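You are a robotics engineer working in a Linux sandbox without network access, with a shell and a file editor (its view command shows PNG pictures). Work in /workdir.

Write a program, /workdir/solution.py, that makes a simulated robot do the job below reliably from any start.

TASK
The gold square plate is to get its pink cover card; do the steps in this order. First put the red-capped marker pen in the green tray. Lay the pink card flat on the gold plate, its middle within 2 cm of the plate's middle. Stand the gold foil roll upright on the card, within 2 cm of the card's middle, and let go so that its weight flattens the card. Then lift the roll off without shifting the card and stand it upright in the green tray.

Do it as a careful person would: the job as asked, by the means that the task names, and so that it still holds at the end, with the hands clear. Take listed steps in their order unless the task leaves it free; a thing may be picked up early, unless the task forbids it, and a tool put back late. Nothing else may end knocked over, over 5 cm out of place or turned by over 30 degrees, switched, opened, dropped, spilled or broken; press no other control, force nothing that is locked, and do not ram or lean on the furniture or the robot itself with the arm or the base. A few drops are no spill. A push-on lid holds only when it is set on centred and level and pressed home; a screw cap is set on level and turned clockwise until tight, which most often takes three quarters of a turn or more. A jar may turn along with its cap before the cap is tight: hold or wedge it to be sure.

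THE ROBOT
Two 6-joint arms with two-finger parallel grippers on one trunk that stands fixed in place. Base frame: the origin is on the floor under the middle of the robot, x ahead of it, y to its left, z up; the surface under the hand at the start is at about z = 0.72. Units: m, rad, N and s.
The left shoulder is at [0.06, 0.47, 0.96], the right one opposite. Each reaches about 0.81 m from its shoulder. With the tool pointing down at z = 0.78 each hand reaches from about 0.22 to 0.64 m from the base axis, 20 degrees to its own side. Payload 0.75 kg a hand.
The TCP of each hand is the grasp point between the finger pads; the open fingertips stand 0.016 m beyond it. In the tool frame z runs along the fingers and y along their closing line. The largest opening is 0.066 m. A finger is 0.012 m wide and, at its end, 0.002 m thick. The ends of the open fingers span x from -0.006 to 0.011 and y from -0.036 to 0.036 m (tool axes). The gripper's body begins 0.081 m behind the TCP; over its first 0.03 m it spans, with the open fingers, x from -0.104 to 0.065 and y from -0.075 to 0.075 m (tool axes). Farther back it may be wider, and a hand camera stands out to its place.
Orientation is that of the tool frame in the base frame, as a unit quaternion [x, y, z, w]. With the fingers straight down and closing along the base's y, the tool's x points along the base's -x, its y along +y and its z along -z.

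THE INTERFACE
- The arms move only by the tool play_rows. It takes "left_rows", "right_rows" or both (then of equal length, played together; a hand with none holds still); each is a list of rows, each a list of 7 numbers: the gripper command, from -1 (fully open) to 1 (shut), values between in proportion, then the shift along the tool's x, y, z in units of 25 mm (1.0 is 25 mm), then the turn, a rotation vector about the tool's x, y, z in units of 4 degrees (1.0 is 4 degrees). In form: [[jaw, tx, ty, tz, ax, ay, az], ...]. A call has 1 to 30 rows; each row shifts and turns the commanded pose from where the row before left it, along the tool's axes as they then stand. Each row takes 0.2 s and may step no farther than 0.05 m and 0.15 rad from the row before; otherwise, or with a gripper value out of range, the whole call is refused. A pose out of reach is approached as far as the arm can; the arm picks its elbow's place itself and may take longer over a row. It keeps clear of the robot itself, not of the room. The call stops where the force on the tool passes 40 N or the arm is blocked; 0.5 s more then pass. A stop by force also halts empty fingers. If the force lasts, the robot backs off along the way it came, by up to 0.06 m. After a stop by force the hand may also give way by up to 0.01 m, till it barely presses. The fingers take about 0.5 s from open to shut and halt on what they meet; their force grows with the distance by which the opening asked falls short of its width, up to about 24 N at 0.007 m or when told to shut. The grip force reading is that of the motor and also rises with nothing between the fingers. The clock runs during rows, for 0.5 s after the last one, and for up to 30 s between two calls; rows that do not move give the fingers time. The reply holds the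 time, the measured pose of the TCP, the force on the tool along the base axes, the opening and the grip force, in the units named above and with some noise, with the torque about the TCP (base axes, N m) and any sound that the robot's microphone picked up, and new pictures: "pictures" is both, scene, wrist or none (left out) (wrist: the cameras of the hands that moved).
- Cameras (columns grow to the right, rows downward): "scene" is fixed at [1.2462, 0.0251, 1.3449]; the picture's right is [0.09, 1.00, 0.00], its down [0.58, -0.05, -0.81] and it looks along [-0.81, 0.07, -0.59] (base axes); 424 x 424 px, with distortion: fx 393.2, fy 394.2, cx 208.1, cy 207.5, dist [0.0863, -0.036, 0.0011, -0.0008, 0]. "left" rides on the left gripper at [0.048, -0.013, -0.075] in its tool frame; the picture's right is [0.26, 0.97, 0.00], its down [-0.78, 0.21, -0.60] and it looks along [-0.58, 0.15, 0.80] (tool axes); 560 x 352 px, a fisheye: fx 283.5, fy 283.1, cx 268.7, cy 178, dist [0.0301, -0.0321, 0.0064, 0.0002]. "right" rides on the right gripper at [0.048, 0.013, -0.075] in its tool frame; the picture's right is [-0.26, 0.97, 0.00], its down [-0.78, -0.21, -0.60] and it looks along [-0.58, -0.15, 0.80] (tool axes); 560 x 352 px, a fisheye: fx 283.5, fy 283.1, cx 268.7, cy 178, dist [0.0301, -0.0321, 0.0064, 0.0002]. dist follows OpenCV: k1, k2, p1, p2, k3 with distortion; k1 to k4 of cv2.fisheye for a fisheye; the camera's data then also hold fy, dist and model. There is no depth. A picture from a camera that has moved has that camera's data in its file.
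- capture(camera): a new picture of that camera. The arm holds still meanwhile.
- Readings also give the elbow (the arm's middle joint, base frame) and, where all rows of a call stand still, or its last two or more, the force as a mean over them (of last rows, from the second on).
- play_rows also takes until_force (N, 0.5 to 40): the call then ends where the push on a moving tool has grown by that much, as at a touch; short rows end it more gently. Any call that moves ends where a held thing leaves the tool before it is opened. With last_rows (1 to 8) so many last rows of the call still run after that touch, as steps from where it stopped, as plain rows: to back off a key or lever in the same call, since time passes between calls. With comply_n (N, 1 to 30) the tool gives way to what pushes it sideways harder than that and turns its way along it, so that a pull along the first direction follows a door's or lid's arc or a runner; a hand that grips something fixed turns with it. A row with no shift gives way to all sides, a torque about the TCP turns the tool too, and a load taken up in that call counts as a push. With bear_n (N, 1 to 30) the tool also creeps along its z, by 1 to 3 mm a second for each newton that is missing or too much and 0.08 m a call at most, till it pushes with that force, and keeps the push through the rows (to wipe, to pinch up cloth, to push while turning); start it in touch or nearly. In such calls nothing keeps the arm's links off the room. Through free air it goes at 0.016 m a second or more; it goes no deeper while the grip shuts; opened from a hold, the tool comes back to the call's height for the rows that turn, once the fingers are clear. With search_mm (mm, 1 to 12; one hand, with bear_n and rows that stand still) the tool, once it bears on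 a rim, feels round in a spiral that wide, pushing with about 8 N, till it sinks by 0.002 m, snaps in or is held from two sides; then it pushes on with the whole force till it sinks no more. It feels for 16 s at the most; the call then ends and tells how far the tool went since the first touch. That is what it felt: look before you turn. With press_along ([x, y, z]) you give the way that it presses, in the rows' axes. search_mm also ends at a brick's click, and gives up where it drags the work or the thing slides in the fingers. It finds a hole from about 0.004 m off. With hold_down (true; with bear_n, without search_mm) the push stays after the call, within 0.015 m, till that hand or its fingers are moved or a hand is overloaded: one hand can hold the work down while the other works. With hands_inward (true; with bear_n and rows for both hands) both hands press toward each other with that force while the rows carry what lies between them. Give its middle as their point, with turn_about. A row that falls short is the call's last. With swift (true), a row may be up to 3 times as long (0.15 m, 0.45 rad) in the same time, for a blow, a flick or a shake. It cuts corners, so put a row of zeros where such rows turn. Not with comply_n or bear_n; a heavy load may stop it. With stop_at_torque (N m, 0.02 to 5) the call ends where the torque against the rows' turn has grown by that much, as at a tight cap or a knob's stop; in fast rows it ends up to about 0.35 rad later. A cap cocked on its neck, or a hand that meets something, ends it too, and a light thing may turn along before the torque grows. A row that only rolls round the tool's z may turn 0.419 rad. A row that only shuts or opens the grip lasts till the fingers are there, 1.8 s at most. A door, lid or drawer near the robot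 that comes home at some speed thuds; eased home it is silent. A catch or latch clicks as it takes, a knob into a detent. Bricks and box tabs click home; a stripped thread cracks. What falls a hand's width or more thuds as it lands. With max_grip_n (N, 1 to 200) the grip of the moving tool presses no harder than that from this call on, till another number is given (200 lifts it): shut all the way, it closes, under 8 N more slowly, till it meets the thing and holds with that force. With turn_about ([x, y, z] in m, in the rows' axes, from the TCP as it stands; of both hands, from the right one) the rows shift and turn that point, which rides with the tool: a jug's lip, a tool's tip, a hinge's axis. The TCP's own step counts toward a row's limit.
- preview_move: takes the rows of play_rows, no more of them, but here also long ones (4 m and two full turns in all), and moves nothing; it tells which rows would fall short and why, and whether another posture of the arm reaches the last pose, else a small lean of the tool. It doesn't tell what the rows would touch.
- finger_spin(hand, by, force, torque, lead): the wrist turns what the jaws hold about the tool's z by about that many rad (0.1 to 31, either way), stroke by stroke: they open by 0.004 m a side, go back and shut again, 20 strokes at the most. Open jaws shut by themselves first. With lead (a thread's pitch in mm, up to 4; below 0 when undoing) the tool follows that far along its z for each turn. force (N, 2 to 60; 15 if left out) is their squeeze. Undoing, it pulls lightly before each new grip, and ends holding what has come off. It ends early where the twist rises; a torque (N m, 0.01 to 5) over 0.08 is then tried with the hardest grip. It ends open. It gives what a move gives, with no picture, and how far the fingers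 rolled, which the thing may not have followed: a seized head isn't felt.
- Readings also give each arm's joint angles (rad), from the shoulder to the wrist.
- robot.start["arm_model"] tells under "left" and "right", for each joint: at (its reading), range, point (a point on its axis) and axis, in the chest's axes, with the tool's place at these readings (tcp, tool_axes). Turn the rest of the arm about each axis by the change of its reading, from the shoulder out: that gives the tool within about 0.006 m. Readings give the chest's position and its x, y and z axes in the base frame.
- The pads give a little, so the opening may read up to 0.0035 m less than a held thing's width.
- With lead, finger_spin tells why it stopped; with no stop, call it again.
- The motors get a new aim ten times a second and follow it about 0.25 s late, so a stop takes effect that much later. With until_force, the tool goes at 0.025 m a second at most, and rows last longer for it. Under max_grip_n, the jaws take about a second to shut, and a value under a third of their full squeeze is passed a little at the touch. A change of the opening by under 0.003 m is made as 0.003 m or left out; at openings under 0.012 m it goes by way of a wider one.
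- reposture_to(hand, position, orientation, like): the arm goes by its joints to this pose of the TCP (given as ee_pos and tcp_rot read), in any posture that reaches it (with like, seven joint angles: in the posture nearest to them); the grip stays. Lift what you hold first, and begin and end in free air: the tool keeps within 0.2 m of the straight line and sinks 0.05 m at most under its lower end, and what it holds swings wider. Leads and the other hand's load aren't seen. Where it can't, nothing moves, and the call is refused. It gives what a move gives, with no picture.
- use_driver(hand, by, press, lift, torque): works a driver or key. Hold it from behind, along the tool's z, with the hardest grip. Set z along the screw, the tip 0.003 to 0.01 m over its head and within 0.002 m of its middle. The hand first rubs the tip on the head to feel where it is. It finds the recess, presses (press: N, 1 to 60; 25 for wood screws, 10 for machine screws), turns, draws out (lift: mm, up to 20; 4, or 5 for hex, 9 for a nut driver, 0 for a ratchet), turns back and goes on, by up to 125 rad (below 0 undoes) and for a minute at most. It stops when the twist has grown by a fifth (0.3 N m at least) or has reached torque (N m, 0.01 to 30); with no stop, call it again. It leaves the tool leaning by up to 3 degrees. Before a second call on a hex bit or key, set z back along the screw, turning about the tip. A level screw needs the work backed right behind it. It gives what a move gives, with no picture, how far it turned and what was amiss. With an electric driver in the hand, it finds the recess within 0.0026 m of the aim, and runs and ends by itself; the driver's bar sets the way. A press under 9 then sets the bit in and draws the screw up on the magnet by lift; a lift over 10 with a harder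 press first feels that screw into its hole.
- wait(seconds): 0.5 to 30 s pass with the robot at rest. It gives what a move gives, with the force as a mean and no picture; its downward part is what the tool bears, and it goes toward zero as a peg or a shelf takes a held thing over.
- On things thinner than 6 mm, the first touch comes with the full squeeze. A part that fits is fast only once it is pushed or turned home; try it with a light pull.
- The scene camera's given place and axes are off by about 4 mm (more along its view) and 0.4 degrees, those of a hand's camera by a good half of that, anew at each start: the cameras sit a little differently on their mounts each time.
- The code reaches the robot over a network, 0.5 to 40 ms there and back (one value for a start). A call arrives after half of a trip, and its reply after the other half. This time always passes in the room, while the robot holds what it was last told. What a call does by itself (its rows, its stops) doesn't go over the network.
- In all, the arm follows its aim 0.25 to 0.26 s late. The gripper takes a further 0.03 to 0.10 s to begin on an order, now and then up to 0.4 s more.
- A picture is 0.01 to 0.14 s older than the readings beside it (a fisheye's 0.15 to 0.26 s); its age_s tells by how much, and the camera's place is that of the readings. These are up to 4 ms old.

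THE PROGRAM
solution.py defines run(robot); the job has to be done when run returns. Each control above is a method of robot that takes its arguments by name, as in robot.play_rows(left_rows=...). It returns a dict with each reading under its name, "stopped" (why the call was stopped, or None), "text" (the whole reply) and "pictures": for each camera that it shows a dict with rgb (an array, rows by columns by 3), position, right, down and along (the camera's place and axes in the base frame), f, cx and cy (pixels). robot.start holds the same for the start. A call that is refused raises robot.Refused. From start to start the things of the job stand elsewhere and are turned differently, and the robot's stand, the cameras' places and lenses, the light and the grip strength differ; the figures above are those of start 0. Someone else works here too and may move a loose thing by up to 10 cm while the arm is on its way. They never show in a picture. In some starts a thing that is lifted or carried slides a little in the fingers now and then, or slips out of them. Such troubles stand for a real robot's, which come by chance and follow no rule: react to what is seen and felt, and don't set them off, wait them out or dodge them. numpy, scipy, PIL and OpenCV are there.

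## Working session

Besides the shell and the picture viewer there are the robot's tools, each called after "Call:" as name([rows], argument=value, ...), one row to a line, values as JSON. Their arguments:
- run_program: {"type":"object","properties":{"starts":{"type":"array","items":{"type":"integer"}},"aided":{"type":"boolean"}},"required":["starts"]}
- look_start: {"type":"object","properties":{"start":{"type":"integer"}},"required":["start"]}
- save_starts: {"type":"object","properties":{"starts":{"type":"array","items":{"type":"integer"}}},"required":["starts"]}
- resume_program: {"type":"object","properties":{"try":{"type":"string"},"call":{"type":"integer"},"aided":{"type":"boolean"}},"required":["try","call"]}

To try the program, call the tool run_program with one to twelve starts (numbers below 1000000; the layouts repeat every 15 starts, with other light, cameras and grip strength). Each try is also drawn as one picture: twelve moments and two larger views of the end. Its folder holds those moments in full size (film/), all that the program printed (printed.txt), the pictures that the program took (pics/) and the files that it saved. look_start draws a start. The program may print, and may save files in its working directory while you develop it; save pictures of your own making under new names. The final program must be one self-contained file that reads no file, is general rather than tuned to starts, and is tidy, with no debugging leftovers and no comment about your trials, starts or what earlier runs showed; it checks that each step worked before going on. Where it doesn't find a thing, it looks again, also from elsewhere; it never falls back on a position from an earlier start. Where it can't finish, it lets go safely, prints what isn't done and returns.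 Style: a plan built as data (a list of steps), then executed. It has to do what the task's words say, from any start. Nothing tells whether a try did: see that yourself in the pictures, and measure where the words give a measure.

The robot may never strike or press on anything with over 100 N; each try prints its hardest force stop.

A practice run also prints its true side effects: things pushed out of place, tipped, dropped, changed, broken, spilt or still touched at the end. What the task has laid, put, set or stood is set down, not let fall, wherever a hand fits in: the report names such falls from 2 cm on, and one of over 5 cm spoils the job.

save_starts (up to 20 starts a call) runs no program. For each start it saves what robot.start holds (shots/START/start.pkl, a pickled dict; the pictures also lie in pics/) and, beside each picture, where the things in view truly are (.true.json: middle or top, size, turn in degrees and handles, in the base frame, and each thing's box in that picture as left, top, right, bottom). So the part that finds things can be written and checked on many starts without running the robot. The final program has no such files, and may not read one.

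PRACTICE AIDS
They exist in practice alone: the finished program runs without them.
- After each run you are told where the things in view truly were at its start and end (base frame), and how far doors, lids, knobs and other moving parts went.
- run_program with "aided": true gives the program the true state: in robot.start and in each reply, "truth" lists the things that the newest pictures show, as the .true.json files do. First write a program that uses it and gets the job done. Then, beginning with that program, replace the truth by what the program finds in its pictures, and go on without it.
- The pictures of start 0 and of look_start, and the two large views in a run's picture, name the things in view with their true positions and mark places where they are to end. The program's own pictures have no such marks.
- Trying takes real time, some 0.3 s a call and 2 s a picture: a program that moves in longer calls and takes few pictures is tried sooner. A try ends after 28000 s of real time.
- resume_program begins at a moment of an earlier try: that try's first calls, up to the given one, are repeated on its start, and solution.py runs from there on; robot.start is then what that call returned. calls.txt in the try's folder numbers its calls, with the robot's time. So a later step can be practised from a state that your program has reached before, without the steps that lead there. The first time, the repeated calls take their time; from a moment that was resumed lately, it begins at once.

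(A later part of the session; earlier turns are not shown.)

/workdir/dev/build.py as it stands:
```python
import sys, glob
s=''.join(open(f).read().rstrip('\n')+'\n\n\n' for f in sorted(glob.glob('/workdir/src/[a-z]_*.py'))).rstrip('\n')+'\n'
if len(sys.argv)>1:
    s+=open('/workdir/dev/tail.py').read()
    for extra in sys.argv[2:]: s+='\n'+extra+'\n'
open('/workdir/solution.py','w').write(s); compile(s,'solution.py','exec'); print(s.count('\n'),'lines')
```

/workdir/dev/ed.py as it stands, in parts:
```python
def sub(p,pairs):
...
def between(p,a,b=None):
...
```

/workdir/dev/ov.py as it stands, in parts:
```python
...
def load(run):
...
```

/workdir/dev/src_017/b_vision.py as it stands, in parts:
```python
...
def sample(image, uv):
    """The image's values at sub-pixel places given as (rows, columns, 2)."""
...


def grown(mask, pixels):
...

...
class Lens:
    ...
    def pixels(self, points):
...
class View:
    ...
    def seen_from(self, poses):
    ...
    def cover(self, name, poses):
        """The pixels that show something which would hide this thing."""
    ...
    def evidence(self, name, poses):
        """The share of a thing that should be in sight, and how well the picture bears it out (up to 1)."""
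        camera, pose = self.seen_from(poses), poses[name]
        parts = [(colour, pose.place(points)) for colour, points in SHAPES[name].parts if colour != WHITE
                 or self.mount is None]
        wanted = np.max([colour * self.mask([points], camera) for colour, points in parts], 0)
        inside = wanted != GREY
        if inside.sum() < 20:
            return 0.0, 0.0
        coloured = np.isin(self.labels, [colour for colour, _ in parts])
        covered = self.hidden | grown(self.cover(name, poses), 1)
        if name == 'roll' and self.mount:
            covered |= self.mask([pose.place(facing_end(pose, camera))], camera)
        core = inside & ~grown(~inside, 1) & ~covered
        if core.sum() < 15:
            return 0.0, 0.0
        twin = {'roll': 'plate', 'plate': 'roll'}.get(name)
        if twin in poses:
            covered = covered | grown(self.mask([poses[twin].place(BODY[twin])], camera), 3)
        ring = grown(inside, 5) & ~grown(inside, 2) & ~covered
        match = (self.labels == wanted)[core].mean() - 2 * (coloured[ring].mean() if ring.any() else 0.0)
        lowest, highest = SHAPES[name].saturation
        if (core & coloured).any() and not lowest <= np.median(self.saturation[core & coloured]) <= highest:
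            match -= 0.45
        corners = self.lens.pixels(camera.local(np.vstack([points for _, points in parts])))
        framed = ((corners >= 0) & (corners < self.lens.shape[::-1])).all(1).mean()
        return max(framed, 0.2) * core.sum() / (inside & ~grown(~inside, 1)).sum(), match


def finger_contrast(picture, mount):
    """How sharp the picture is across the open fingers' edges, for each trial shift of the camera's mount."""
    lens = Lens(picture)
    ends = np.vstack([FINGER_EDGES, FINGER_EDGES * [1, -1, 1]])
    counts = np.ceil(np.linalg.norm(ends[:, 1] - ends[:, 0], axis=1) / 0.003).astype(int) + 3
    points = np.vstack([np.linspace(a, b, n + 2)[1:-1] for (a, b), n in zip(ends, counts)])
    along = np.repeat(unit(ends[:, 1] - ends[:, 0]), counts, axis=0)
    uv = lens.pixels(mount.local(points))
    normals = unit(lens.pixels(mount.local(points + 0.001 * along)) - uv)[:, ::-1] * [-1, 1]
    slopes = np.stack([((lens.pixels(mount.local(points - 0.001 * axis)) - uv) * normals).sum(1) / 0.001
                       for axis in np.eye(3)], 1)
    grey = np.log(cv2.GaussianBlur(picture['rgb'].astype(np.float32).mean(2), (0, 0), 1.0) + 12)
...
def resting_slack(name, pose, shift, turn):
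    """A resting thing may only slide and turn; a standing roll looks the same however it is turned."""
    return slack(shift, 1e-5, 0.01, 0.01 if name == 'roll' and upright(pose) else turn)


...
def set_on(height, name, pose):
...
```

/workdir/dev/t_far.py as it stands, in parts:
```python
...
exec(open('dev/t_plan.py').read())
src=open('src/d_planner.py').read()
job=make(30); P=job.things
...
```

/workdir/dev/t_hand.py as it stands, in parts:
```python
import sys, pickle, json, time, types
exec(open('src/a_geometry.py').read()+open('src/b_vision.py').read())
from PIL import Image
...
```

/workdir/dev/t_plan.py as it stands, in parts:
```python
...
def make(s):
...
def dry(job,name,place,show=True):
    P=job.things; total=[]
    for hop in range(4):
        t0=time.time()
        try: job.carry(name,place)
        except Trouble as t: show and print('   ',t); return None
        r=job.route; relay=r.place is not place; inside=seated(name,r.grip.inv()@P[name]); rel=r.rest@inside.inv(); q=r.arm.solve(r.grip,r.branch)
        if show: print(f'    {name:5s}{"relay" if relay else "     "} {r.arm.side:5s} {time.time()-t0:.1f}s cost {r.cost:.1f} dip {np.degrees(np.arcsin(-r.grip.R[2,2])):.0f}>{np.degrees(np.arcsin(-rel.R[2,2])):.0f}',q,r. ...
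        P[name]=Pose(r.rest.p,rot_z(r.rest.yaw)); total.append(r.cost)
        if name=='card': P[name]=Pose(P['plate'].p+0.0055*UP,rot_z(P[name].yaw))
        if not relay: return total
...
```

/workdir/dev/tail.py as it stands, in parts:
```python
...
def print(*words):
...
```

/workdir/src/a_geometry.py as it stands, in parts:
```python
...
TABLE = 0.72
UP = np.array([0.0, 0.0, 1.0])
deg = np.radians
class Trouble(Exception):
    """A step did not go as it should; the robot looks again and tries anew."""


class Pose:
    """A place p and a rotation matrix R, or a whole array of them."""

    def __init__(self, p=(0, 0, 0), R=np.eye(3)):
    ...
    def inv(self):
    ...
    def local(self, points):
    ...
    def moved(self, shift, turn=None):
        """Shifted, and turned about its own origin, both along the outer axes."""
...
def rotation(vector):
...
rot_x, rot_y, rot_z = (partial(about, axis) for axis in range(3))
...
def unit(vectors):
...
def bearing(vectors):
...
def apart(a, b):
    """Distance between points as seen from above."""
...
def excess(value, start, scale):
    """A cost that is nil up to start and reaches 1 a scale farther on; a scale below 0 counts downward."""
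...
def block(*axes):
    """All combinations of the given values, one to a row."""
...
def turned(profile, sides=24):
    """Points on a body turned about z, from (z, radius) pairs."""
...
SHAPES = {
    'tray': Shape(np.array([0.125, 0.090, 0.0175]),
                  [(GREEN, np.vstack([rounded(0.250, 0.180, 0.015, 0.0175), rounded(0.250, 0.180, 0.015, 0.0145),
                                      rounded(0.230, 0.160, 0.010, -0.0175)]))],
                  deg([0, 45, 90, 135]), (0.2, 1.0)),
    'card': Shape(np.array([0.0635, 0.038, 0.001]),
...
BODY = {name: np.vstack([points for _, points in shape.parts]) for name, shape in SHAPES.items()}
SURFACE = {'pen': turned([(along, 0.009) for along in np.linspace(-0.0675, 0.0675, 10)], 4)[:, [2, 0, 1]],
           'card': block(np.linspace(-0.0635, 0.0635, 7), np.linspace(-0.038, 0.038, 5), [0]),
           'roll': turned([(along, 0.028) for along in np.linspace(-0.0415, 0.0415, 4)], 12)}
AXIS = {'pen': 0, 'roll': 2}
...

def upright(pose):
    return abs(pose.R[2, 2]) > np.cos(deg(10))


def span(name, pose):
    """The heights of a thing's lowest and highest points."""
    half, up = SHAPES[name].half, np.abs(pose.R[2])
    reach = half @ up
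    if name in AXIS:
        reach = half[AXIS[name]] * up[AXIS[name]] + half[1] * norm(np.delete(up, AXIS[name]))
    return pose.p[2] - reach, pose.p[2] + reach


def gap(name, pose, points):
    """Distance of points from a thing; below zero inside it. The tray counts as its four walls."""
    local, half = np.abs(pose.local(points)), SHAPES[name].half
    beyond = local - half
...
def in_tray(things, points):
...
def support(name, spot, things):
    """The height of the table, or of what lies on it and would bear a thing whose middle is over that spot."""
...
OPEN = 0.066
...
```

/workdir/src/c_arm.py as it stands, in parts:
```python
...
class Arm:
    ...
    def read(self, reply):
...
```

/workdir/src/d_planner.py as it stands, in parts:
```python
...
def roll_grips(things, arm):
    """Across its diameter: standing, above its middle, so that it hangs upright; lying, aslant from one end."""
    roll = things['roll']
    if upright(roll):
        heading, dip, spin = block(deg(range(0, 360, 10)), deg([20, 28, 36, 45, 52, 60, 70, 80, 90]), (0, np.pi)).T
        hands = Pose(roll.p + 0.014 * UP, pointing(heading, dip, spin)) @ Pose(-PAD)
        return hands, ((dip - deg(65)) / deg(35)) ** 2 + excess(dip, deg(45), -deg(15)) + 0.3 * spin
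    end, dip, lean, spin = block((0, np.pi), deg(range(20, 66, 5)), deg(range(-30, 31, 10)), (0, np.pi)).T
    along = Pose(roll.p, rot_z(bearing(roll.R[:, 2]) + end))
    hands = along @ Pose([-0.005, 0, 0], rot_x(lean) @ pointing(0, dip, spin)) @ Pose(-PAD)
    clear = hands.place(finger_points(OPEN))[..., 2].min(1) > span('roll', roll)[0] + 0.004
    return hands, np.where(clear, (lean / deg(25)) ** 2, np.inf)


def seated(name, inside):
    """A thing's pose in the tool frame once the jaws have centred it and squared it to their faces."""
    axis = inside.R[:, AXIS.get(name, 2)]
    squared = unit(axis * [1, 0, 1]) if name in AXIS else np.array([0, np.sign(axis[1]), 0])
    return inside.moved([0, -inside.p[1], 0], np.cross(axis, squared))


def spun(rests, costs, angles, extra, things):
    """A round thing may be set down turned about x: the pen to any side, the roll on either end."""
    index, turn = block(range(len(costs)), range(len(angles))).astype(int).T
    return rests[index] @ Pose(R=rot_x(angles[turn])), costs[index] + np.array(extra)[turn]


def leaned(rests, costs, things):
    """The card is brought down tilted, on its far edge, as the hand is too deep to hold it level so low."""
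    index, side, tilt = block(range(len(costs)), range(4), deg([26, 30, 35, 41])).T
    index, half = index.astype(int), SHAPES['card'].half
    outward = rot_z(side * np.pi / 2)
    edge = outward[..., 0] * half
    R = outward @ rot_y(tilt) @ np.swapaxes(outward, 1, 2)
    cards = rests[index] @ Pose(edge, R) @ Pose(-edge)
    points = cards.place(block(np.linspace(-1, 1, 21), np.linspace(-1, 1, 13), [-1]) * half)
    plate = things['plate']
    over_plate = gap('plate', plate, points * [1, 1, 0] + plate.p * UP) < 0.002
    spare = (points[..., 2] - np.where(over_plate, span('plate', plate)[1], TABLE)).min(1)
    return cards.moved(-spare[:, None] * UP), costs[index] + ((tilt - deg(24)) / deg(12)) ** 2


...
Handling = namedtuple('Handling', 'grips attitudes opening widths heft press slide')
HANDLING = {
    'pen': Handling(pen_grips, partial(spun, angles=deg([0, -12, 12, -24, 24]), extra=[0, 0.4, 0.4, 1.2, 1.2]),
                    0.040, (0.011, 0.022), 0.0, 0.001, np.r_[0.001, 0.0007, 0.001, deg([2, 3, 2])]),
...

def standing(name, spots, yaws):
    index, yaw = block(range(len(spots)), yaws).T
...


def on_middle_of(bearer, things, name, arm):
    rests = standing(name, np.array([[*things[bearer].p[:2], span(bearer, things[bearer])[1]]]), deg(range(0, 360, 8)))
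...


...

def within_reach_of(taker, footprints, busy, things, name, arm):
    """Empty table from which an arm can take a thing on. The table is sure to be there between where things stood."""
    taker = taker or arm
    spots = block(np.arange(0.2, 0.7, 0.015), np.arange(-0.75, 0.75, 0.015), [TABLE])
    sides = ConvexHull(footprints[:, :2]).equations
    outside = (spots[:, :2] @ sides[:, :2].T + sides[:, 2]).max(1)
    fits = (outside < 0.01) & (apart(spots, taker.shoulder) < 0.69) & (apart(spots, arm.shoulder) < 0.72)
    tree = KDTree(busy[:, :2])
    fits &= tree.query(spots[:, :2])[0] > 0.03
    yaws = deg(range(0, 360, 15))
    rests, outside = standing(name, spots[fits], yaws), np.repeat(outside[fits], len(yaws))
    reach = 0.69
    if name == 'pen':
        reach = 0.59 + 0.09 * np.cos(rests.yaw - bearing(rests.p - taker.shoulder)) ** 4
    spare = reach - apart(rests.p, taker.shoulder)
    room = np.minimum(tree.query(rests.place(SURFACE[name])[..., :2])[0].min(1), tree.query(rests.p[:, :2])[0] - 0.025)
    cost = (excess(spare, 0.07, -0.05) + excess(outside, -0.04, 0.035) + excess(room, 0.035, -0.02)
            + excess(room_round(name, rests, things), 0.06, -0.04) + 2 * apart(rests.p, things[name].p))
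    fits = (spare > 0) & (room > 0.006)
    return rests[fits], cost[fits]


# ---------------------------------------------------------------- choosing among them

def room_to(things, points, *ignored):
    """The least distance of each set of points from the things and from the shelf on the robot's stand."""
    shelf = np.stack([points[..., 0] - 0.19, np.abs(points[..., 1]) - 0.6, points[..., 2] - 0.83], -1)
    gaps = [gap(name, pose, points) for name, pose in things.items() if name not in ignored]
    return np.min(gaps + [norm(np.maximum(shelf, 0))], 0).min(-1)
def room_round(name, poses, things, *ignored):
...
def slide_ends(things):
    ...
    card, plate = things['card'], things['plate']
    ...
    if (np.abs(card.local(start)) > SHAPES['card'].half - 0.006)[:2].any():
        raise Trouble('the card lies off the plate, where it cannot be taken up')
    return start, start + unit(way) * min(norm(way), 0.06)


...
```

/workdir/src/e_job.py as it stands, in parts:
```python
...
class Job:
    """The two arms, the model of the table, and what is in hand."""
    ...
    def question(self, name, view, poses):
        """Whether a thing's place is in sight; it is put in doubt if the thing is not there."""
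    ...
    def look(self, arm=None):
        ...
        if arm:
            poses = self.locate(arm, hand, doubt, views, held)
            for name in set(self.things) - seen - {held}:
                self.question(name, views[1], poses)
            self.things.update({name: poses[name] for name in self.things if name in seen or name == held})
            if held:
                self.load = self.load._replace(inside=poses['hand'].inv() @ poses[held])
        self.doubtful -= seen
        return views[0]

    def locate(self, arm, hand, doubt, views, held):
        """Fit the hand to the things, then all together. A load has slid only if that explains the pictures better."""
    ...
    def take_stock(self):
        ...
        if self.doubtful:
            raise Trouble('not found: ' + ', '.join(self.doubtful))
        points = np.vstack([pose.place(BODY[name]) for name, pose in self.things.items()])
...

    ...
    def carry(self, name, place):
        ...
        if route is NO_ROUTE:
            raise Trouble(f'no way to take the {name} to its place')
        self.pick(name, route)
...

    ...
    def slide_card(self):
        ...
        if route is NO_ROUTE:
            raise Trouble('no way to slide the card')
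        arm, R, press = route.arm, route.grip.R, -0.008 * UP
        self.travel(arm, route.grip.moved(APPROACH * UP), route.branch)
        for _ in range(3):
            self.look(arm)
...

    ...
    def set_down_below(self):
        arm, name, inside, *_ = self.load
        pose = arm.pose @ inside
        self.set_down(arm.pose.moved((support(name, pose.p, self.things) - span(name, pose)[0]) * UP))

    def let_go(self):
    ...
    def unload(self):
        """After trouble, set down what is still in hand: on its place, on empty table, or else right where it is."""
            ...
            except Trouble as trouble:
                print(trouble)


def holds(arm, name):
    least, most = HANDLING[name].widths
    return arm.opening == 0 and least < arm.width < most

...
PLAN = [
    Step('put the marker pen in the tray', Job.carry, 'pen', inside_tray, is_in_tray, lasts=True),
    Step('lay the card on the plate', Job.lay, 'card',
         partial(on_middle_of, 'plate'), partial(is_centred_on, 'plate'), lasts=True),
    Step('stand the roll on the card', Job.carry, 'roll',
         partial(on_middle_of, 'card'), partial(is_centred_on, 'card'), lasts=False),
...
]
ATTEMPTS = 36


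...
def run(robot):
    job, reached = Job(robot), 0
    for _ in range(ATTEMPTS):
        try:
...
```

```bash
cd /workdir && rm -rf dev/src_023 && cp -r src dev/src_023 && cat > /tmp/e1.py <<'EOF'
exec(open('/workdir/dev/ed.py').read())
sub('src/a_geometry.py',[
('''    """A step did not go as it should; the robot looks again and tries anew."""
''','''    """A step did not go as it should; the robot looks again and tries anew."""


class DeadEnd(Trouble):
    """The robot sees no way to go on, unless a new look shows one."""
'''),
('''def upright(pose):
    return abs(pose.R[2, 2]) > np.cos(deg(10))
''','''def upright(pose):
    """Whether a thing is the right way up: the roll's z is the end at which its cardboard core shows."""
    return pose.R[2, 2] > np.cos(deg(10))


def on_end(roll):
    return abs(roll.R[2, 2]) > np.cos(deg(10))


def levelled(name, pose):
    """The nearest attitude in which a thing can rest."""
    if name != 'roll':
        return Pose(pose.p, rot_z(pose.yaw))
    axis = pose.R[:, 2]
    return Pose(pose.p, rot_z(bearing(axis)) @ rot_y(np.pi / 2 * (1 - np.sign(axis[2]) * (abs(axis[2]) > 0.7))))
'''),
])
sub('src/b_vision.py',[
("name == 'roll' and upright(pose) else turn","name == 'roll' and on_end(pose) else turn"),
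('''        return max(framed, 0.2) * core.sum() / (inside & ~grown(~inside, 1)).sum(), match
''','''        return max(framed, 0.2) * core.sum() / (inside & ~grown(~inside, 1)).sum(), match

    def top_end(self, poses):
        """Which end of the roll's z is its top, 1 or -1, or 0 if that does not show. Cardboard is bluer than foil."""
        roll, camera = poses['roll'], self.seen_from(poses)
        end = np.sign(roll.local(camera.p)[2])
        rings = roll.place(turned([(0.0405 * end, 0.005), (0.0405 * end, 0.020)]))
        uv = self.lens.pixels(camera.local(rings)).reshape(2, -1, 2)
        covered = sample((self.hidden | self.cover('roll', poses)).astype(np.float32), uv).mean()
        if covered > 0.1 or end * unit(camera.p - rings.mean(0)) @ roll.R[:, 2] < 0.3:
            return 0
        inner, outer = np.median(sample(self.rgb[..., 2] / (self.rgb[..., 0] + 0.001), uv), 1)
        return end if inner > max(0.47, outer + 0.1) else -end if max(inner, outer) < 0.4 else 0
'''),
])
sub('src/d_planner.py',[
('''    """Across its diameter: standing, above its middle, so that it hangs upright; lying, aslant from one end."""
    roll = things['roll']
    if upright(roll):''','''    """Across its diameter: standing, above its middle, so that it hangs straight; lying, aslant from one end."""
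    roll = things['roll']
    if on_end(roll):'''),
("deg(range(20, 66, 5)), deg(range(-30, 31, 10))","deg(range(20, 91, 5)), deg(range(-30, 31, 10))"),
(between('src/d_planner.py','def seated','def leaned'),'''def seated(name, inside):
    """A thing's pose in the tool frame once the jaws have centred it and squared it to their faces."""
    axis, middle = inside.R[:, AXIS.get(name, 2)], inside.p * [1, 0, 1]
    if name == 'roll':
        return Pose(middle, rot_y(np.arctan2(axis[0], axis[2])))
    squared = unit(axis * [1, 0, 1]) if name == 'pen' else np.array([0, np.sign(axis[1]), 0])
    return Pose(middle, rotation(np.cross(axis, squared)) @ inside.R)


def as_it_rests(rests, costs, things):
    return rests, costs


def spun(rests, costs, things):
    """The pen may be set down turned about its own length."""
    index, turn = block(range(len(costs)), deg([0, -12, 12, -24, 24])).T
    index = index.astype(int)
    return rests[index] @ Pose(R=rot_x(turn)), costs[index] + (turn / deg(21)) ** 2


'''),
(between('src/d_planner.py',"    'pen': Handling(","}\nAPPROACH"),'''    'pen': Handling(pen_grips, spun, 0.040, (0.011, 0.022), 0.0, 0.001, np.r_[0.001, 0.0007, 0.001, deg([2, 3, 2])]),
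    'card': Handling(card_grips, leaned, OPEN, (0.0004, 0.0035), 0.0, 0.0,
                     np.r_[0.003, 0.001, 0.003, deg([1.5, 6, 1.5])]),
    'roll': Handling(roll_grips, as_it_rests, OPEN, (0.048, 0.060), 1.0, 0.004,
                     np.r_[0.0015, 0.0007, 0.0015, deg([1.5, 4, 1.5])]),
'''),
(between('src/d_planner.py','def standing','def on_middle_of'),'''def standing(name, spots, yaws, tilts=(0,)):
    index, yaw, tilt = block(range(len(spots)), yaws, tilts).T
    height = np.where(tilt == 0, SHAPES[name].half[2], SHAPES[name].half[0])
    return Pose(spots[index.astype(int)] + np.outer(height, UP), rot_z(yaw) @ rot_y(tilt))


'''),
(between('src/d_planner.py','def within_reach_of','# ---------------------------------------------------------------- choosing'),'''def within_reach_of(taker, footprints, busy, things, name, arm):
    """Empty table from which an arm can take a thing on. The table is sure to be there between where things stood.

    A roll that has toppled and cannot be stood up at once may be laid down with its top end toward that arm.
    """
    taker, tree, sides = taker or arm, KDTree(busy[:, :2]), ConvexHull(footprints[:, :2]).equations

    def outside(points):
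        return (points[:, :2] @ sides[:, :2].T + sides[:, 2]).max(1)

    toppled = name == 'roll' and not upright(things[name])
    step = 0.025 if toppled else 0.015
    spots = block(np.arange(0.2, 0.7, step), np.arange(-0.75, 0.75, step), [TABLE])
    spots = spots[(outside(spots) < 0.01) & (apart(spots, taker.shoulder) < 0.69) & (apart(spots, arm.shoulder) < 0.72)
                  & (tree.query(spots[:, :2])[0] > 0.03)]
    rests = standing(name, spots, deg(range(0, 360, 15)), deg([0, 90, -90] if toppled else [0]))
    outward = unit((rests.p - taker.shoulder) * [1, 1, 0])
    reach = 0.59 + 0.09 * (rests.R[..., 0] * outward).sum(1) ** 4 if name == 'pen' else 0.69
    spare = reach - apart(rests.p, taker.shoulder)
    room = np.minimum(tree.query(rests.place(SURFACE[name])[..., :2])[0].min(1), tree.query(rests.p[:, :2])[0] - 0.025)
    cost = (excess(spare, 0.07, -0.05) + excess(outside(rests.p), -0.04, 0.035) + excess(room, 0.035, -0.02)
            + excess(room_round(name, rests, things), 0.06, -0.04) + 2 * apart(rests.p, things[name].p)
            + (rests.R[:, 2, 2] < 0.5) * (4 + 3 * (1 + (rests.R[..., 2] * outward).sum(1)) ** 2))
    fits = (spare > 0) & (room > 0.006)
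    return rests[fits], cost[fits]


'''),
("raise Trouble('the card lies off","raise DeadEnd('the card lies off"),
])
sub('src/e_job.py',[
('''        if arm:
            poses = self.locate(arm, hand, doubt, views, held)
            for name in set(self.things) - seen - {held}:
                self.question(name, views[1], poses)
            self.things.update({name: poses[name] for name in self.things if name in seen or name == held})
            if held:
                self.load = self.load._replace(inside=poses['hand'].inv() @ poses[held])
''','''        poses = self.locate(arm, hand, doubt, views, held) if arm else self.things
        if arm:
            for name in set(self.things) - seen - {held}:
                self.question(name, views[1], poses)
            self.things.update({name: poses[name] for name in self.things if name in seen or name == held})
            if held:
                self.load = self.load._replace(inside=poses['hand'].inv() @ poses[held])
        if 'roll' in seen and sum(view.top_end(poses) for view in views) < 0:
            self.things['roll'] = self.things['roll'] @ Pose(R=rot_x(np.pi))
'''),
('''        pose = arm.pose @ inside
        pose = Pose(pose.p, rot_z(0 if name == 'roll' else pose.yaw))
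''','''        pose = levelled(name, arm.pose @ inside)
'''),
("raise Trouble('not found: '","raise DeadEnd('not found: '"),
("raise Trouble(f'no way to take","raise DeadEnd(f'no way to take"),
("raise Trouble('no way to slide","raise DeadEnd('no way to slide"),
("ATTEMPTS = 36\n","ATTEMPTS, DEAD_ENDS = 36, 4\n"),
('''    job, reached = Job(robot), 0
''','''    job, reached, dead_ends = Job(robot), 0, 0
'''),
('''            print(trouble)
            job.unload()
''','''            print(trouble)
            job.unload()
            dead_ends += isinstance(trouble, DeadEnd)
            if dead_ends == DEAD_ENDS:
                break
'''),
])
EOF
python3 /tmp/e1.py && python3 dev/build.py dev && cat > dev/t_lying.py <<'EOF'
import sys; A,B,n=map(int,sys.argv[1:4]); FLIP=len(sys.argv)>4
exec(open('/workdir/dev/t_plan.py').read().split("if __name__")[0])
rng=np.random.default_rng(A); res=[]
for s in range(A,B):
    job=make(s); P0=dict(job.things)
    dry(job,'pen',inside_tray,False); job.things['card']=Pose(P0['plate'].p+0.0055*UP,P0['card'].R); P1=dict(job.things); busy0=job.busy
    for k in range(n):
        a,b,place=(P0['roll'].p,P0['plate'].p,PLAN[2].place) if k%2 else (P0['plate'].p,P0['tray'].p,inside_tray)
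        while True:
            p=a+(b-a)*rng.random()+rng.normal(0,0.03,3); p[2]=TABLE+(0.0415 if FLIP else 0.028)
            pose=Pose(p,rot_z(rng.random()*2*np.pi)@rot_y(np.pi if FLIP else np.pi/2))
            if in_tray(P1,pose.place(BODY['roll'])).all(): pose=pose.moved(0.004*UP)
            if room_round('roll',pose,P1)>0.004: break
        job.things={**P1,'roll':pose}; job.busy=busy0; t0=time.time()
        t=dry(job,'roll',place,False); res.append(t)
        print(s,'tray' if place is inside_tray else 'card',(p[:2]*1000).round(),round(np.degrees(bearing(pose.R[:,2]))),'in tray' if in_tray(P1,p) else '','room',round(room_round('roll',pose,P1)*1000),t and np.round(t,1),f'{time.time()-t0:.0f}s',flush=True)
import resource
print('fails',sum(r is None for r in res),'of',len(res),'MB',resource.getrusage(0).ru_maxrss//1000)
EOF
sed -i 's/P\[name\]=Pose(r.rest.p,rot_z(r.rest.yaw)); total/P[name]=levelled(name,r.rest); total/' dev/t_plan.py
(timeout 550 python3 dev/t_lying.py 0 8 4 > /tmp/l1.txt 2>&1 &) ; timeout 550 python3 dev/t_lying.py 8 15 4 > /tmp/l2.txt 2>&1; sleep 20; cat /tmp/l1.txt /tmp/l2.txt
```

```text
1714 lines
0 tray [ 697. -148.] 23 in tray room 9 [27.6  7. ] 2s
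0 card [771. 305.] 59  room 155 None 0s
0 tray [554.  -4.] 128  room 12 [2.6 1.5] 1s
0 card [609. 196.] -140  room 5 [0.8] 0s
1 tray [507. 147.] 5  room 8 [6.4 2.8] 1s
1 card [569. 293.] -102  room 4 [0.7] 0s
1 tray [428.  57.] 72  room 37 [2.6] 0s
1 card [566. 277.] -47  room 5 [6.3 0.5] 1s
2 tray [514.  -7.] 167  room 16 [2.1] 0s
2 card [419. 218.] -70  room 116 [0.7] 0s
2 tray [600. -22.] -79  room 5 None 0s
2 card [473. 119.] 88  room 28 [0.7] 0s
3 tray [625.  63.] -99  room 8 None 0s
3 card [613. 279.] -50  room 16 [8.1 1.2] 1s
3 tray [ 587. -103.] -101 in tray room 8 [1.4] 0s
3 card [665. 264.] 72  room 25 [11.9] 0s
4 tray [ 430. -173.] 176 in tray room 7 None 0s
4 card [673. 207.] 137  room 160 [1.2] 0s
4 tray [450. -86.] -180  room 4 None 0s
4 card [729. 267.] 101  room 226 None 0s
5 tray [564.  43.] -154  room 14 [4.8] 0s
5 card [521. 360.] 11  room 131 [0.9] 0s
5 tray [605. -10.] -31  room 41 None 0s
5 card [559. 184.] -64  room 7 [8.6 0.7] 1s
6 tray [508. -87.] 136  room 44 [1.6] 0s
6 card [603. 202.] 36  room 46 [11.4  1.9] 1s
6 tray [ 530. -113.] 36  room 21 [12.7  6.9  1.8] 2s
6 card [643.  93.] 109  room 33 [2.5] 0s
7 tray [633. -70.] -111 in tray room 17 [14.] 0s
7 card [614. 282.] 79  room 76 [1.] 0s
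7 tray [638. -81.] 145 in tray room 9 None 0s
7 card [624. 263.] 175  room 75 [1.] 0s
fails 8 of 32 MB 203
8 tray [453.  47.] -47  room 13 [7.9 2.5] 1s
8 card [542. 301.] 172  room 52 [1.] 0s
8 tray [534.  74.] 99  room 9 [2.2] 0s
8 card [562. 230.] 87  room 13 [0.6] 0s
9 tray [561. 206.] 49  room 30 [3.5] 0s
9 card [626. 400.] -12  room 16 [5.1 0.6] 1s
9 tray [499. 240.] 33  room 58 [3.] 0s
9 card [599. 373.] -99  room 15 [1.6] 0s
10 tray [545. -75.] 119  room 5 [15.5] 1s
10 card [682. 284.] 55  room 123 None 1s
10 tray [587. -59.] 31  room 26 None 1s
10 card [625. 204.] -71  room 24 [12.1  4.4] 2s
11 tray [460.  22.] 14  room 97 [4.9 0.7] 3s
11 card [629. 292.] -107  room 16 [1.3] 0s
11 tray [494. 117.] -65  room 30 [4.4 1.1] 2s
11 card [670. 236.] -91  room 46 [9.9 0.9] 1s
12 tray [449.  24.] 58  room 5 [4.3] 1s
12 card [363. 245.] 167  room 47 [1.9] 0s
12 tray [452.  94.] -83  room 12 [5.3] 1s
12 card [372. 212.] -34  room 17 [1.] 0s
13 tray [583. -19.] -19  room 10 [10.6  1.6] 1s
13 card [691. 221.] -140  room 81 [16.] 0s
13 tray [551. -20.] 126  room 8 [2.5 0.6] 1s
13 card [679. 142.] 14  room 9 [13.8  1. ] 1s
14 tray [479. 527.] -91  room 9 [3.8] 0s
14 card [282. 692.] -119  room 54 [1.9] 0s
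14 tray [458. 531.] -2  room 5 [2.3] 0s
14 card [292. 668.] 68  room 26 [0.9] 0s
fails 2 of 28 MB 206
```

```bash
cd /workdir && (timeout 550 python3 dev/t_lying.py 0 8 2 f > /tmp/l1.txt 2>&1 &) ; timeout 550 python3 dev/t_lying.py 8 15 2 f > /tmp/l2.txt 2>&1; sleep 10; cat /tmp/l1.txt /tmp/l2.txt; python3 dev/t_plan.py 0 15 | cut -c1-60
```

```text
0 tray [ 665. -170.] -97 in tray room 18 [14.  7.] 2s
0 card [655. 273.] 152  room 94 [9.6 0.6] 2s
1 tray [459.  70.] -126  room 71 [7.5 3.4] 3s
1 card [572. 255.] 129  room 8 [11.5  1.4] 3s
2 tray [645. -48.] 141  room 15 [20.9  1.9] 1s
2 card [500. 114.] 121  room 14 [7.9 0.8] 3s
3 tray [556.  38.] 96  room 44 [9.5 2.8] 1s
3 card [662. 284.] 93  room 50 None 1s
4 tray [433. -86.] 111  room 9 [7.8 1.2] 3s
4 card [733. 231.] 124  room 218 [10.9  0.7] 1s
5 tray [ 628. -165.] -68 in tray room 5 None 1s
5 card [544. 220.] -50  room 22 [8.2 1.6 0.2] 4s
6 tray [521. -32.] 60  room 9 [10.8  1.7] 1s
6 card [602. 152.] 70  room 35 [10.4  1.9] 1s
7 tray [619. -81.] -154 in tray room 17 None 1s
7 card [604. 363.] 115  room 172 [9.6 0.8] 4s
fails 3 of 16 MB 207
8 tray [453.  47.] -47  room 23 [9.1 2.4] 3s
8 card [542. 301.] 172  room 63 [12.7  4.2] 3s
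9 tray [524. 261.] -127  room 53 [6.1 3.4] 10s
9 card [574. 390.] 163  room 7 [6.3 0.9] 9s
10 tray [530. -88.] 35  room 14 [14.7  0.9] 2s
10 card [705. 200.] 19  room 95 [14.6  4.4] 1s
11 tray [ 428. -227.] 135 in tray room 22 [6.3 1.  0.4] 14s
11 card [617. 280.] 99  room 11 [7.1 0.7] 8s
12 tray [458.  34.] 87  room 14 [6.5 2.9] 3s
12 card [359. 245.] 49  room 42 [6.9 1. ] 5s
13 tray [537.   8.] 33  room 19 [7.3 1.6] 1s
13 card [649. 153.] -103  room 21 [10.7  0.7] 1s
14 tray [458. 480.] 119  room 28 [6.8 1.6] 4s
14 card [305. 745.] 55  room 117 [6.5 1. ] 4s
fails 0 of 14 MB 205
layout 0
    pen        right 0.4s cost 3.8 dip 58>58 [ 1.05  1.09  0
    card       left  0.2s cost 2.1 dip 11>24 [-0.17  1.07  1
    roll       left  0.1s cost 0.7 dip 45>45 [ 0.07  0.95  1
    roll relay left  1.0s cost 1.2 dip 52>52 [ 0.55  0.97  1
    roll       right 0.3s cost 1.5 dip 45>45 [ 0.65  0.96  1
layout 1
    pen        right 0.5s cost 2.7 dip 65>65 [ 1.    1.11  0
    card       left  0.2s cost 1.1 dip 6>26 [ 0.28  0.82  2.
    roll       left  0.1s cost 0.3 dip 60>60 [ 0.21  0.91  1
    roll       left  0.4s cost 3.2 dip 45>45 [ 0.21  0.8   1
layout 2
    pen        right 0.2s cost 0.6 dip 78>78 [0.84 0.95 1.16
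    card       left  0.3s cost 1.3 dip 6>26 [ 0.03  0.91  1.
    roll       left  0.2s cost 0.6 dip 52>52 [ 0.39  0.67  1
    roll relay left  1.0s cost 0.8 dip 60>60 [ 0.69  0.94  1
    roll       right 0.2s cost 0.9 dip 60>60 [ 0.93  0.94  1
layout 3
    pen        right 0.3s cost 1.8 dip 65>65 [0.89 1.09 0.9 
    card       left  0.2s cost 1.0 dip 6>26 [ 0.05  0.85  1.
    roll       left  0.1s cost 0.1 dip 70>70 [ 0.29  0.92  1
    roll relay left  0.9s cost 2.5 dip 60>60 [ 0.63  0.83  1
    roll       right 0.2s cost 0.8 dip 45>45 [ 0.95  1.02  1
layout 4
    pen  relay left  0.7s cost 3.0 dip 67>67 [ 0.73  1.08  0
    pen        right 0.2s cost 0.8 dip 78>78 [ 0.88  1.03  0
    card       left  0.2s cost 2.4 dip 11>26 [ 0.55  1.09  1
    roll       left  0.0s cost 1.7 dip 36>36 [ 0.37  1.07  1
    roll       right 0.2s cost 0.7 dip 52>52 [ 0.65  0.98  1
layout 5
    pen  relay left  1.2s cost 2.6 dip 78>73 [ 0.52  0.78  1
    pen        right 0.2s cost 0.7 dip 67>67 [ 0.9   1.02  1
    card       left  0.2s cost 1.2 dip 6>26 [-0.31  0.82  2.
    roll       left  0.1s cost 0.2 dip 70>70 [ 0.18  0.72  1
    roll relay left  1.6s cost 1.6 dip 60>60 [ 0.82  0.73  1
    roll       right 0.3s cost 0.1 dip 60>60 [ 0.94  0.91  1
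layout 6
    pen        right 0.2s cost 0.5 dip 90>90 [ 0.88  0.99  1
    card       left  0.2s cost 1.2 dip 6>26 [ 0.14  1.02  1.
    roll       left  0.0s cost 0.9 dip 52>52 [ 0.38  1.    1
    roll       right 0.8s cost 4.3 dip 28>28 [ 0.73  1.09  1
layout 7
    pen  relay left  1.0s cost 2.2 dip 78>73 [0.55 0.89 1.27
    pen        right 0.2s cost 1.1 dip 67>67 [ 0.9   1.09  0
    card       left  0.3s cost 1.7 dip 6>26 [-0.05  0.83  1.
    roll       left  0.2s cost 1.3 dip 45>45 [ 0.02  0.94  1
    roll relay left  0.9s cost 2.4 dip 45>45 [ 0.68  1.02  1
    roll       right 0.3s cost 1.4 dip 52>52 [ 0.75  0.99  1
layout 8
    pen  relay left  1.4s cost 3.1 dip 78>78 [ 0.45  0.67  1
    pen        right 0.6s cost 0.5 dip 67>67 [ 1.04  1.01  1
    card       left  0.2s cost 1.6 dip 11>30 [ 0.66  1.09  1
    roll       left  0.1s cost 0.2 dip 70>70 [ 0.14  0.89  1
    roll       left  0.4s cost 3.0 dip 36>36 [ 0.31  0.92  1
layout 9
    pen        left  0.2s cost 2.6 dip 58>58 [ 0.94  0.83  1
    card       left  0.2s cost 1.3 dip 11>26 [ 0.52  0.72  2
    roll       left  0.1s cost 0.2 dip 60>60 [-0.02  0.91  1
    roll       left  0.4s cost 2.4 dip 52>52 [ 0.45  0.63  1
layout 10
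    pen        right 0.1s cost 0.8 dip 78>78 [ 0.8   0.75  1
    card       left  0.2s cost 1.0 dip 6>26 [ 0.27  0.94  1.
    roll       left  0.0s cost 2.3 dip 36>36 [ 0.14  1.08  1
    roll relay left  1.2s cost 0.9 dip 70>70 [ 0.66  0.78  1
    roll       right 0.3s cost 0.5 dip 52>52 [ 0.72  0.97  1
layout 11
    pen  relay left  1.9s cost 0.8 dip 78>78 [ 0.66  0.55  2
    pen        right 0.4s cost 1.1 dip 67>67 [ 1.02  0.98  1
    card       left  0.2s cost 1.1 dip 6>26 [-0.05  1.01  1.
    roll       left  0.1s cost 0.2 dip 60>60 [ 0.23  0.96  1
    roll relay left  2.5s cost 0.6 dip 70>70 [ 0.53  0.67  1
    roll       right 0.4s cost 0.4 dip 60>60 [ 1.08  0.93  1
layout 12
    pen        left  0.3s cost 3.5 dip 74>65 [ 1.05  0.96  1
    card       left  0.2s cost 1.2 dip 11>26 [-0.07  0.81  1
    roll       left  0.2s cost 0.2 dip 60>60 [ 0.85  0.5   1
    roll       right 0.5s cost 2.6 dip 45>45 [ 0.94  0.93  1
layout 13
    pen  relay left  0.8s cost 2.3 dip 78>73 [ 0.7   0.8   1
    pen        right 0.2s cost 0.4 dip 78>78 [ 0.95  0.98  1
    card       left  0.2s cost 1.3 dip 6>26 [ 0.35  0.93  1.
    roll       left  0.0s cost 1.6 dip 36>36 [ 0.24  1.06  1
    roll relay left  0.7s cost 1.4 dip 52>52 [ 0.58  0.98  1
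    roll       right 0.3s cost 0.6 dip 60>60 [ 0.99  0.92  1
layout 14
    pen        left  0.1s cost 2.2 dip 58>58 [ 0.21  0.5   2
    card       left  0.2s cost 1.3 dip 11>26 [-1.57  0.86  1
    roll       left  0.2s cost 0.2 dip 70>70 [-1.07  0.53  1
    roll       left  0.2s cost 0.5 dip 60>60 [ 0.06  0.39  2
```

```bash
cd /workdir && grep -n -v "move\|jaw\|look\|travel" runs/023_start58/dev.txt | head -50; cat runs/023_start58/printed.txt | head -40; grep -n "Next\|slip" runs/023_start35/dev.txt; cat runs/023_start35/printed.txt | head; cat dev/seg.sh
```

```text
4:Next: put the marker pen in the tray
10:the pen is no longer where it was
13:Next: put the marker pen in the tray
33:Next: put the marker pen in the tray
55:Next: lay the card on the plate
75:Next: stand the roll on the card
86:   STOP 128 stopped in row 5 (left hand): the held thing left the tool; the commanded pose is now the measured one
88:the left arm stopped: stopped in row 5 (left hand): the held thing left the tool; the commanded pose is now the measured one
92:Next: lay the card on the plate
112:Next: lay the card on the plate
120:Next: stand the roll on the card
140:Next: stand the roll in the tray
151:   STOP 224 stopped in row 11 (left hand): the held thing left the tool; the commanded pose is now the measured one
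153:the left arm stopped: stopped in row 11 (left hand): the held thing left the tool; the commanded pose is now the measured one
157:Next: lay the card on the plate
165:Next: stand the roll on the card
184:Next: stand the roll in the tray
205:Next: stand the roll in the tray
217:   STOP 322 stopped in row 4 (right hand): the held thing left the tool; the commanded pose is now the measured one
219:the right arm stopped: stopped in row 4 (right hand): the held thing left the tool; the commanded pose is now the measured one
223:Next: stand the roll in the tray
236:   STOP 351 stopped in row 5 (right hand): the held thing left the tool; the commanded pose is now the measured one
238:the right arm stopped: stopped in row 5 (right hand): the held thing left the tool; the commanded pose is now the measured one
240:Not done: stand the roll in the tray
10 the pen is no longer where it was
128    STOP 128 stopped in row 5 (left hand): the held thing left the tool; the commanded pose is now the measured one
128 the left arm stopped: stopped in row 5 (left hand): the held thing left the tool; the commanded pose is now the measured one
224    STOP 224 stopped in row 11 (left hand): the held thing left the tool; the commanded pose is now the measured one
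224 the left arm stopped: stopped in row 11 (left hand): the held thing left the tool; the commanded pose is now the measured one
322    STOP 322 stopped in row 4 (right hand): the held thing left the tool; the commanded pose is now the measured one
322 the right arm stopped: stopped in row 4 (right hand): the held thing left the tool; the commanded pose is now the measured one
351    STOP 351 stopped in row 5 (right hand): the held thing left the tool; the commanded pose is now the measured one
351 the right arm stopped: stopped in row 5 (right hand): the held thing left the tool; the commanded pose is now the measured one
352 Not done: stand the roll in the tray
4:Next: put the marker pen in the tray
25:Next: put the marker pen in the tray
46:Next: lay the card on the plate
66:Next: stand the roll on the card
85:Next: stand the roll in the tray
102:Next: stand the roll in the tray
143    STOP 143 stopped in row 11 (left hand): the held thing left the tool; the commanded pose is now the measured one
143 the left arm stopped: stopped in row 11 (left hand): the held thing left the tool; the commanded pose is now the measured one
180 The job is done.
#!/bin/bash
# seg.sh RUN FROM TO : part of the dev log, shortened
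awk -v a=$2 -v b=$3 '{ if ($1 ~ /^[0-9]+$/) n=$1; if (n>=a && n<=b) print }' /workdir/runs/$1/dev.txt | grep -v "^   STOP" | sed 's/ (the readings are from.*//; s/; the commanded pose is now.*//' | cut -c1-${4:-225}
```

```bash
cd /workdir && cat > dev/seed.py <<'EOF'
"""seed.py RUN call reached: code that gives a resumed program the model of that moment."""
import sys, pickle, glob, numpy as np
D=pickle.load(open(glob.glob(f'/workdir/runs/{sys.argv[1]}*')[0]+'/log.pkl','rb')); L=D['log']
ms=[l['model'] for l in L[:int(sys.argv[2])] if 'model' in l]
full=[m for m in ms if len(m['things'])==5]
f=lambda m:'{'+', '.join(f"'{n}': Pose({np.round(p,4).tolist()}, {np.round(R,5).tolist()})" for n,(p,R) in m['things'].items())+'}'
print(f'''_REACHED = {sys.argv[3]}
_init = Job.__init__
def _seeded(self, robot):
    _init(self, robot)
    self.things = {f(full[-1])}
    self.things = {{n: set_on(support(n, p.p, self.things), n, levelled(n, p)) for n, p in self.things.items()}}
    self.doubtful = {{'roll'}}
    self.footprints = np.vstack([p.place(BODY[n]) for n, p in {f(full[0])}.items() if n != 'card'])
Job.__init__ = _seeded''')
EOF
dev/seg.sh 023_start58 215 235 200; python3 dev/build.py dev "$(python3 dev/seed.py 023_start58 225 2)"
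```

```text
  216 329.6 look 0.3s tray[-5,0,1] card[-4,3,0] roll[-5,0,0] plate[-4,2,1] pen[-4,1,0] | left off [-4.9 -4.   3.7] [ 2.5 -0.8 -0.6] loc [-1.3 -0.9  1.9]
  217 331.9 move left to [599.  74. 795.] err [-0.2  0.   0.9] [-0.2 -0.1  0. ] w 66.1/0.1 play [-22.   6.   8.  17.]
  219 331.9 look 0.4s tray[-6,1,1] card[-4,2,0] roll[-4,0,0] plate[-4,2,1] pen[-4,1,0] | left off [-4.5 -3.3  0.7] [ 2.7 -0.7 -0.5] loc [-0.4 -0.6 -0.4]
  220 333.8 jaw 0 -> 54.9/33.2
  221 335.4 move left to [601.  75. 817.] err [ 0.9 -0.7  2.8] [-0.2  0.1  0.3] w 54.9/33.0 play [-8.  2. 38. 19.]
  223 335.4 look 0.6s tray[-6,1,1] card[-5,2,0] roll![-4,0,-1] plate[-4,2,1] pen[-4,1,0] | left off [-4.8 -3.1 -0.2] [ 2.7 -0.7 -0.3] loc [-0.6 -0.7 -1.1] | slid [-0.4  0.2 -0.3] [-0.2  0.6  0.2] tilt
  224 339.2 travel 0.0s left to [452.  15. 807.] dip 44 err [50.3  6.2 27.8] [-2.   0.6 -5.4] q [0.96, 0.85, 1.2, -0.89, 0.76, 1.55] w 0.0
the left arm stopped: stopped in row 11 (left hand): the held thing left the tool
  225 340.4 jaw 12 -> 12.0/0.0
  227 349.3 travel 0.0s left to [ 310.  470. 1000.] dip 90 err [ 3.5 -5.3  1.4] [-2.2 -1.  -1. ] q [-0.04, -0.33, 2.11, 0.09, 1.32, -0.06] w 12.0
  229 350.4 look 0.4s tray[-5,3,1] card[-10,4,-7] roll[0,1,0] plate[-8,-2,1] pen[-4,1,0]
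Next: lay the card on the plate
  231 360.9 travel 0.0s left to [616.  93. 822.] dip 60 err [-1.1 -5.4  0.2] [-0.9 -0.1 -0.7] q [0.55, 1.0, 0.83, 0.23, 0.78, 2.8] w 65.5
  233 360.9 look 0.4s tray[-5,3,1] card[-6,-1,-7] roll[0,1,0] plate[-8,-2,1] pen[-6,-1,0] | left off [-8.2 -0.3 -5.7] [ 2.3  0.1 -1.4] loc [-0.9  0.8 -2.1]
  234 362.7 jaw 0 -> 0.0/23.0
1724 lines
```

Call:
resume_program(try="023_start58", call=225, aided=true)

```text
start 58: the program ran to its end; ended at 547 s after 143 calls; force stops 0; side effects: foil roll tipped; lot card doesn't lie flat; picture: runs/026_start58/film.png
truly, at the start (base frame, m): marker pen middle [0.452, 0.122, 0.729], turned -59.0 degrees; tray middle [0.538, -0.172, 0.737], turned 9.0 degrees; lot card middle [0.699, 0.213, 0.804], turned 156.0 degrees; blanking plate middle [0.605, 0.073, 0.724], turned -29.0 degrees; foil roll middle [0.699, 0.213, 0.761], turned 156.0 degrees
truly, at the end (base frame, m): marker pen middle [0.546, -0.189, 0.733], turned -159.0 degrees; tray middle [0.538, -0.172, 0.737], turned 9.0 degrees; lot card middle [0.672, 0.1, 0.728], turned -144.0 degrees; blanking plate middle [0.606, 0.073, 0.724], turned -32.0 degrees; foil roll middle [0.182, -0.071, 0.073], turned -57.0 degrees
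20    STOP 20 stopped in row 4 (right hand): the held thing left the tool; the commanded pose is now the measured one
20 the right arm stopped: stopped in row 4 (right hand): the held thing left the tool; the commanded pose is now the measured one
54 not found: roll
83 not found: roll
112 not found: roll
141 not found: roll
141 Not done: stand the roll on the card; stand the roll in the tray
```

```bash
cd /workdir && dev/seg.sh 026_start58 0 30 250; cat runs/026_start58/calls.txt | sed -n 220,250p | cut -c1-200
```

```text
    2 349.2 travel 0.0s left to [ 310.  470. 1000.] dip 90 err [-1.3 -0.5  4.6] [-0.8 -1.8  0.3] q [-0.01, -0.37, 2.13, 0.01, 1.35, -0.01] w 65.5
    3 349.2 look 0.3s tray[-5,3,1] card[-70,-25,2] roll[0,1,0] plate[-8,-2,0] pen[-4,1,0]
Next: stand the roll on the card
    5 358.6 travel 0.0s right to [399. -93. 826.] dip 65 err [ 0.9  1.  -1.1] [ 0.2 -0.1  0.2] q [0.68, 0.64, 1.5, 0.53, 0.96, 1.53] w 65.5
    7 358.6 look 0.5s tray[-3,2,1] card[-10,4,-7] roll[-4,5,0] plate[-8,-2,0] pen[-4,1,0] | right off [-1.   1.8  2.1] [ 0.8  1.9 -3.7] loc [-0.3  0.1 -0.1]
    9 358.6 look 0.4s tray[-3,2,1] card[-10,4,-7] roll[-4,5,0] plate[-8,-2,0] pen[-4,1,0] | right off [-1.   1.8  2.2] [ 0.9  1.9 -3.8] loc [-0.3  0.  -0.1]
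   10 361.5 move right to [388. -76. 794.] err [ 1.3 -0.1 -0.4] [-0.2 -0.4  0.4] w 65.5/0.0 play [ 9. -7. 38.  3.]
   12 361.5 look 0.4s tray[-3,2,1] card[-10,4,-7] roll[-3,4,0] plate[-8,-2,0] pen[-4,1,0] | right off [-2.   2.   1.8] [ 0.7  1.5 -3.9] loc [-0.6  0.1 -0.1]
   13 363.9 move right to [382. -59. 754.] err [-0.9 -1.3  0.2] [-0.2  0.  -0.1] w 65.5/0.1 play [ 9. -7. 38.  3.]
   15 363.9 look 0.5s tray[-3,2,1] card[-10,4,-7] roll[-4,4,0] plate[-8,-2,0] pen[-4,1,0] | right off [-2.6  2.5  1. ] [ 0.6  1.5 -4. ] loc [-1.   0.4 -0.5]
   16 366.1 jaw 0 -> 54.6/32.7
   17 367.6 move right to [380. -58. 778.] err [-1.  -1.1 -1.5] [-0.3  0.3 -0.3] w 54.6/33.1 play [21. -3. 62.  8.]
   19 367.6 look 0.7s tray[-4,2,1] card[-10,4,-7] roll![-5,4,-1] plate[-8,-2,0] pen[-4,1,0] | right off [-3.   2.9  1.1] [ 0.6  1.5 -3.9] loc [-1.   0.5 -0.5] | slid [-0.5  0.   0.2] [-0.1  0.2  0. ] tilt 90
   20 370.4 travel 0.0s right to [445.  49. 798.] dip 25 err [-53.3 -97.3  31.3] [ 47.1  84.1 -58.7] q [0.77, 0.65, 1.47, 0.49, 0.84, 1.55] w 0.0
the right arm stopped: stopped in row 4 (right hand): the held thing left the tool
   21 371.6 jaw 12 -> 12.0/0.1
   24 380.2 travel 0.0s right to [ 310. -470. 1000.] dip 90 err [-2.3 -0.6  1.3] [ 0.2 -0.2 -0.2] q [-0.0, -0.33, 2.11, -0.02, 1.37, -0.05] w 12.0
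   26 381.5 look 0.2s tray[-5,3,1] card[-10,4,-7] roll![206,33,675] plate[-8,-2,0] pen[-4,1,0]
   27 384.5 travel 0.0s left to [ 265.  327. 1000.] dip 90 err [2.6 1.5 1.3] [ 0.1 -0.7  0.3] q [0.61, -0.34, 2.12, -0.01, 1.35, 0.0] w 65.5
   29 384.5 look 0.5s tray[-5,2,1] card[-8,0,-7] roll![206,33,675] plate[-7,3,0] pen[-4,1,0] | left off [-2.   3.6 -1.2] [ 1.7  0.1 -0.7] loc [-0.1 -0.1 -0.1]
   30 387.8 travel 0.0s left to [ 310.  470. 1000.] dip 90 err [ 2.4 -1.3  0.5] [-0.4 -0.7 -0. ] q [-0.01, -0.34, 2.12, 0.03, 1.33, -0.0] w 65.5
220 333.8 s play_rows
221 335.4 s play_rows
222 335.4 s capture
223 335.5 s capture
224 339.2 s play_rows
225 340.4 s play_rows
226 340.4 s capture
227 340.4 s capture
228 347.1 s play_rows
229 349.2 s play_rows
230 349.3 s capture
231 357.7 s play_rows
232 358.6 s play_rows
233 358.7 s capture
234 358.7 s capture
235 359.3 s capture
236 359.4 s capture
237 361.5 s play_rows
238 361.5 s capture
239 361.6 s capture
240 363.9 s play_rows
241 363.9 s capture
242 364.0 s capture
243 366.1 s play_rows
244 367.6 s play_rows
245 367.6 s capture
246 367.7 s capture
247 370.4 s play_rows
248 371.6 s play_rows
249 372.3 s reposture_to
250 378.9 s play_rows
```

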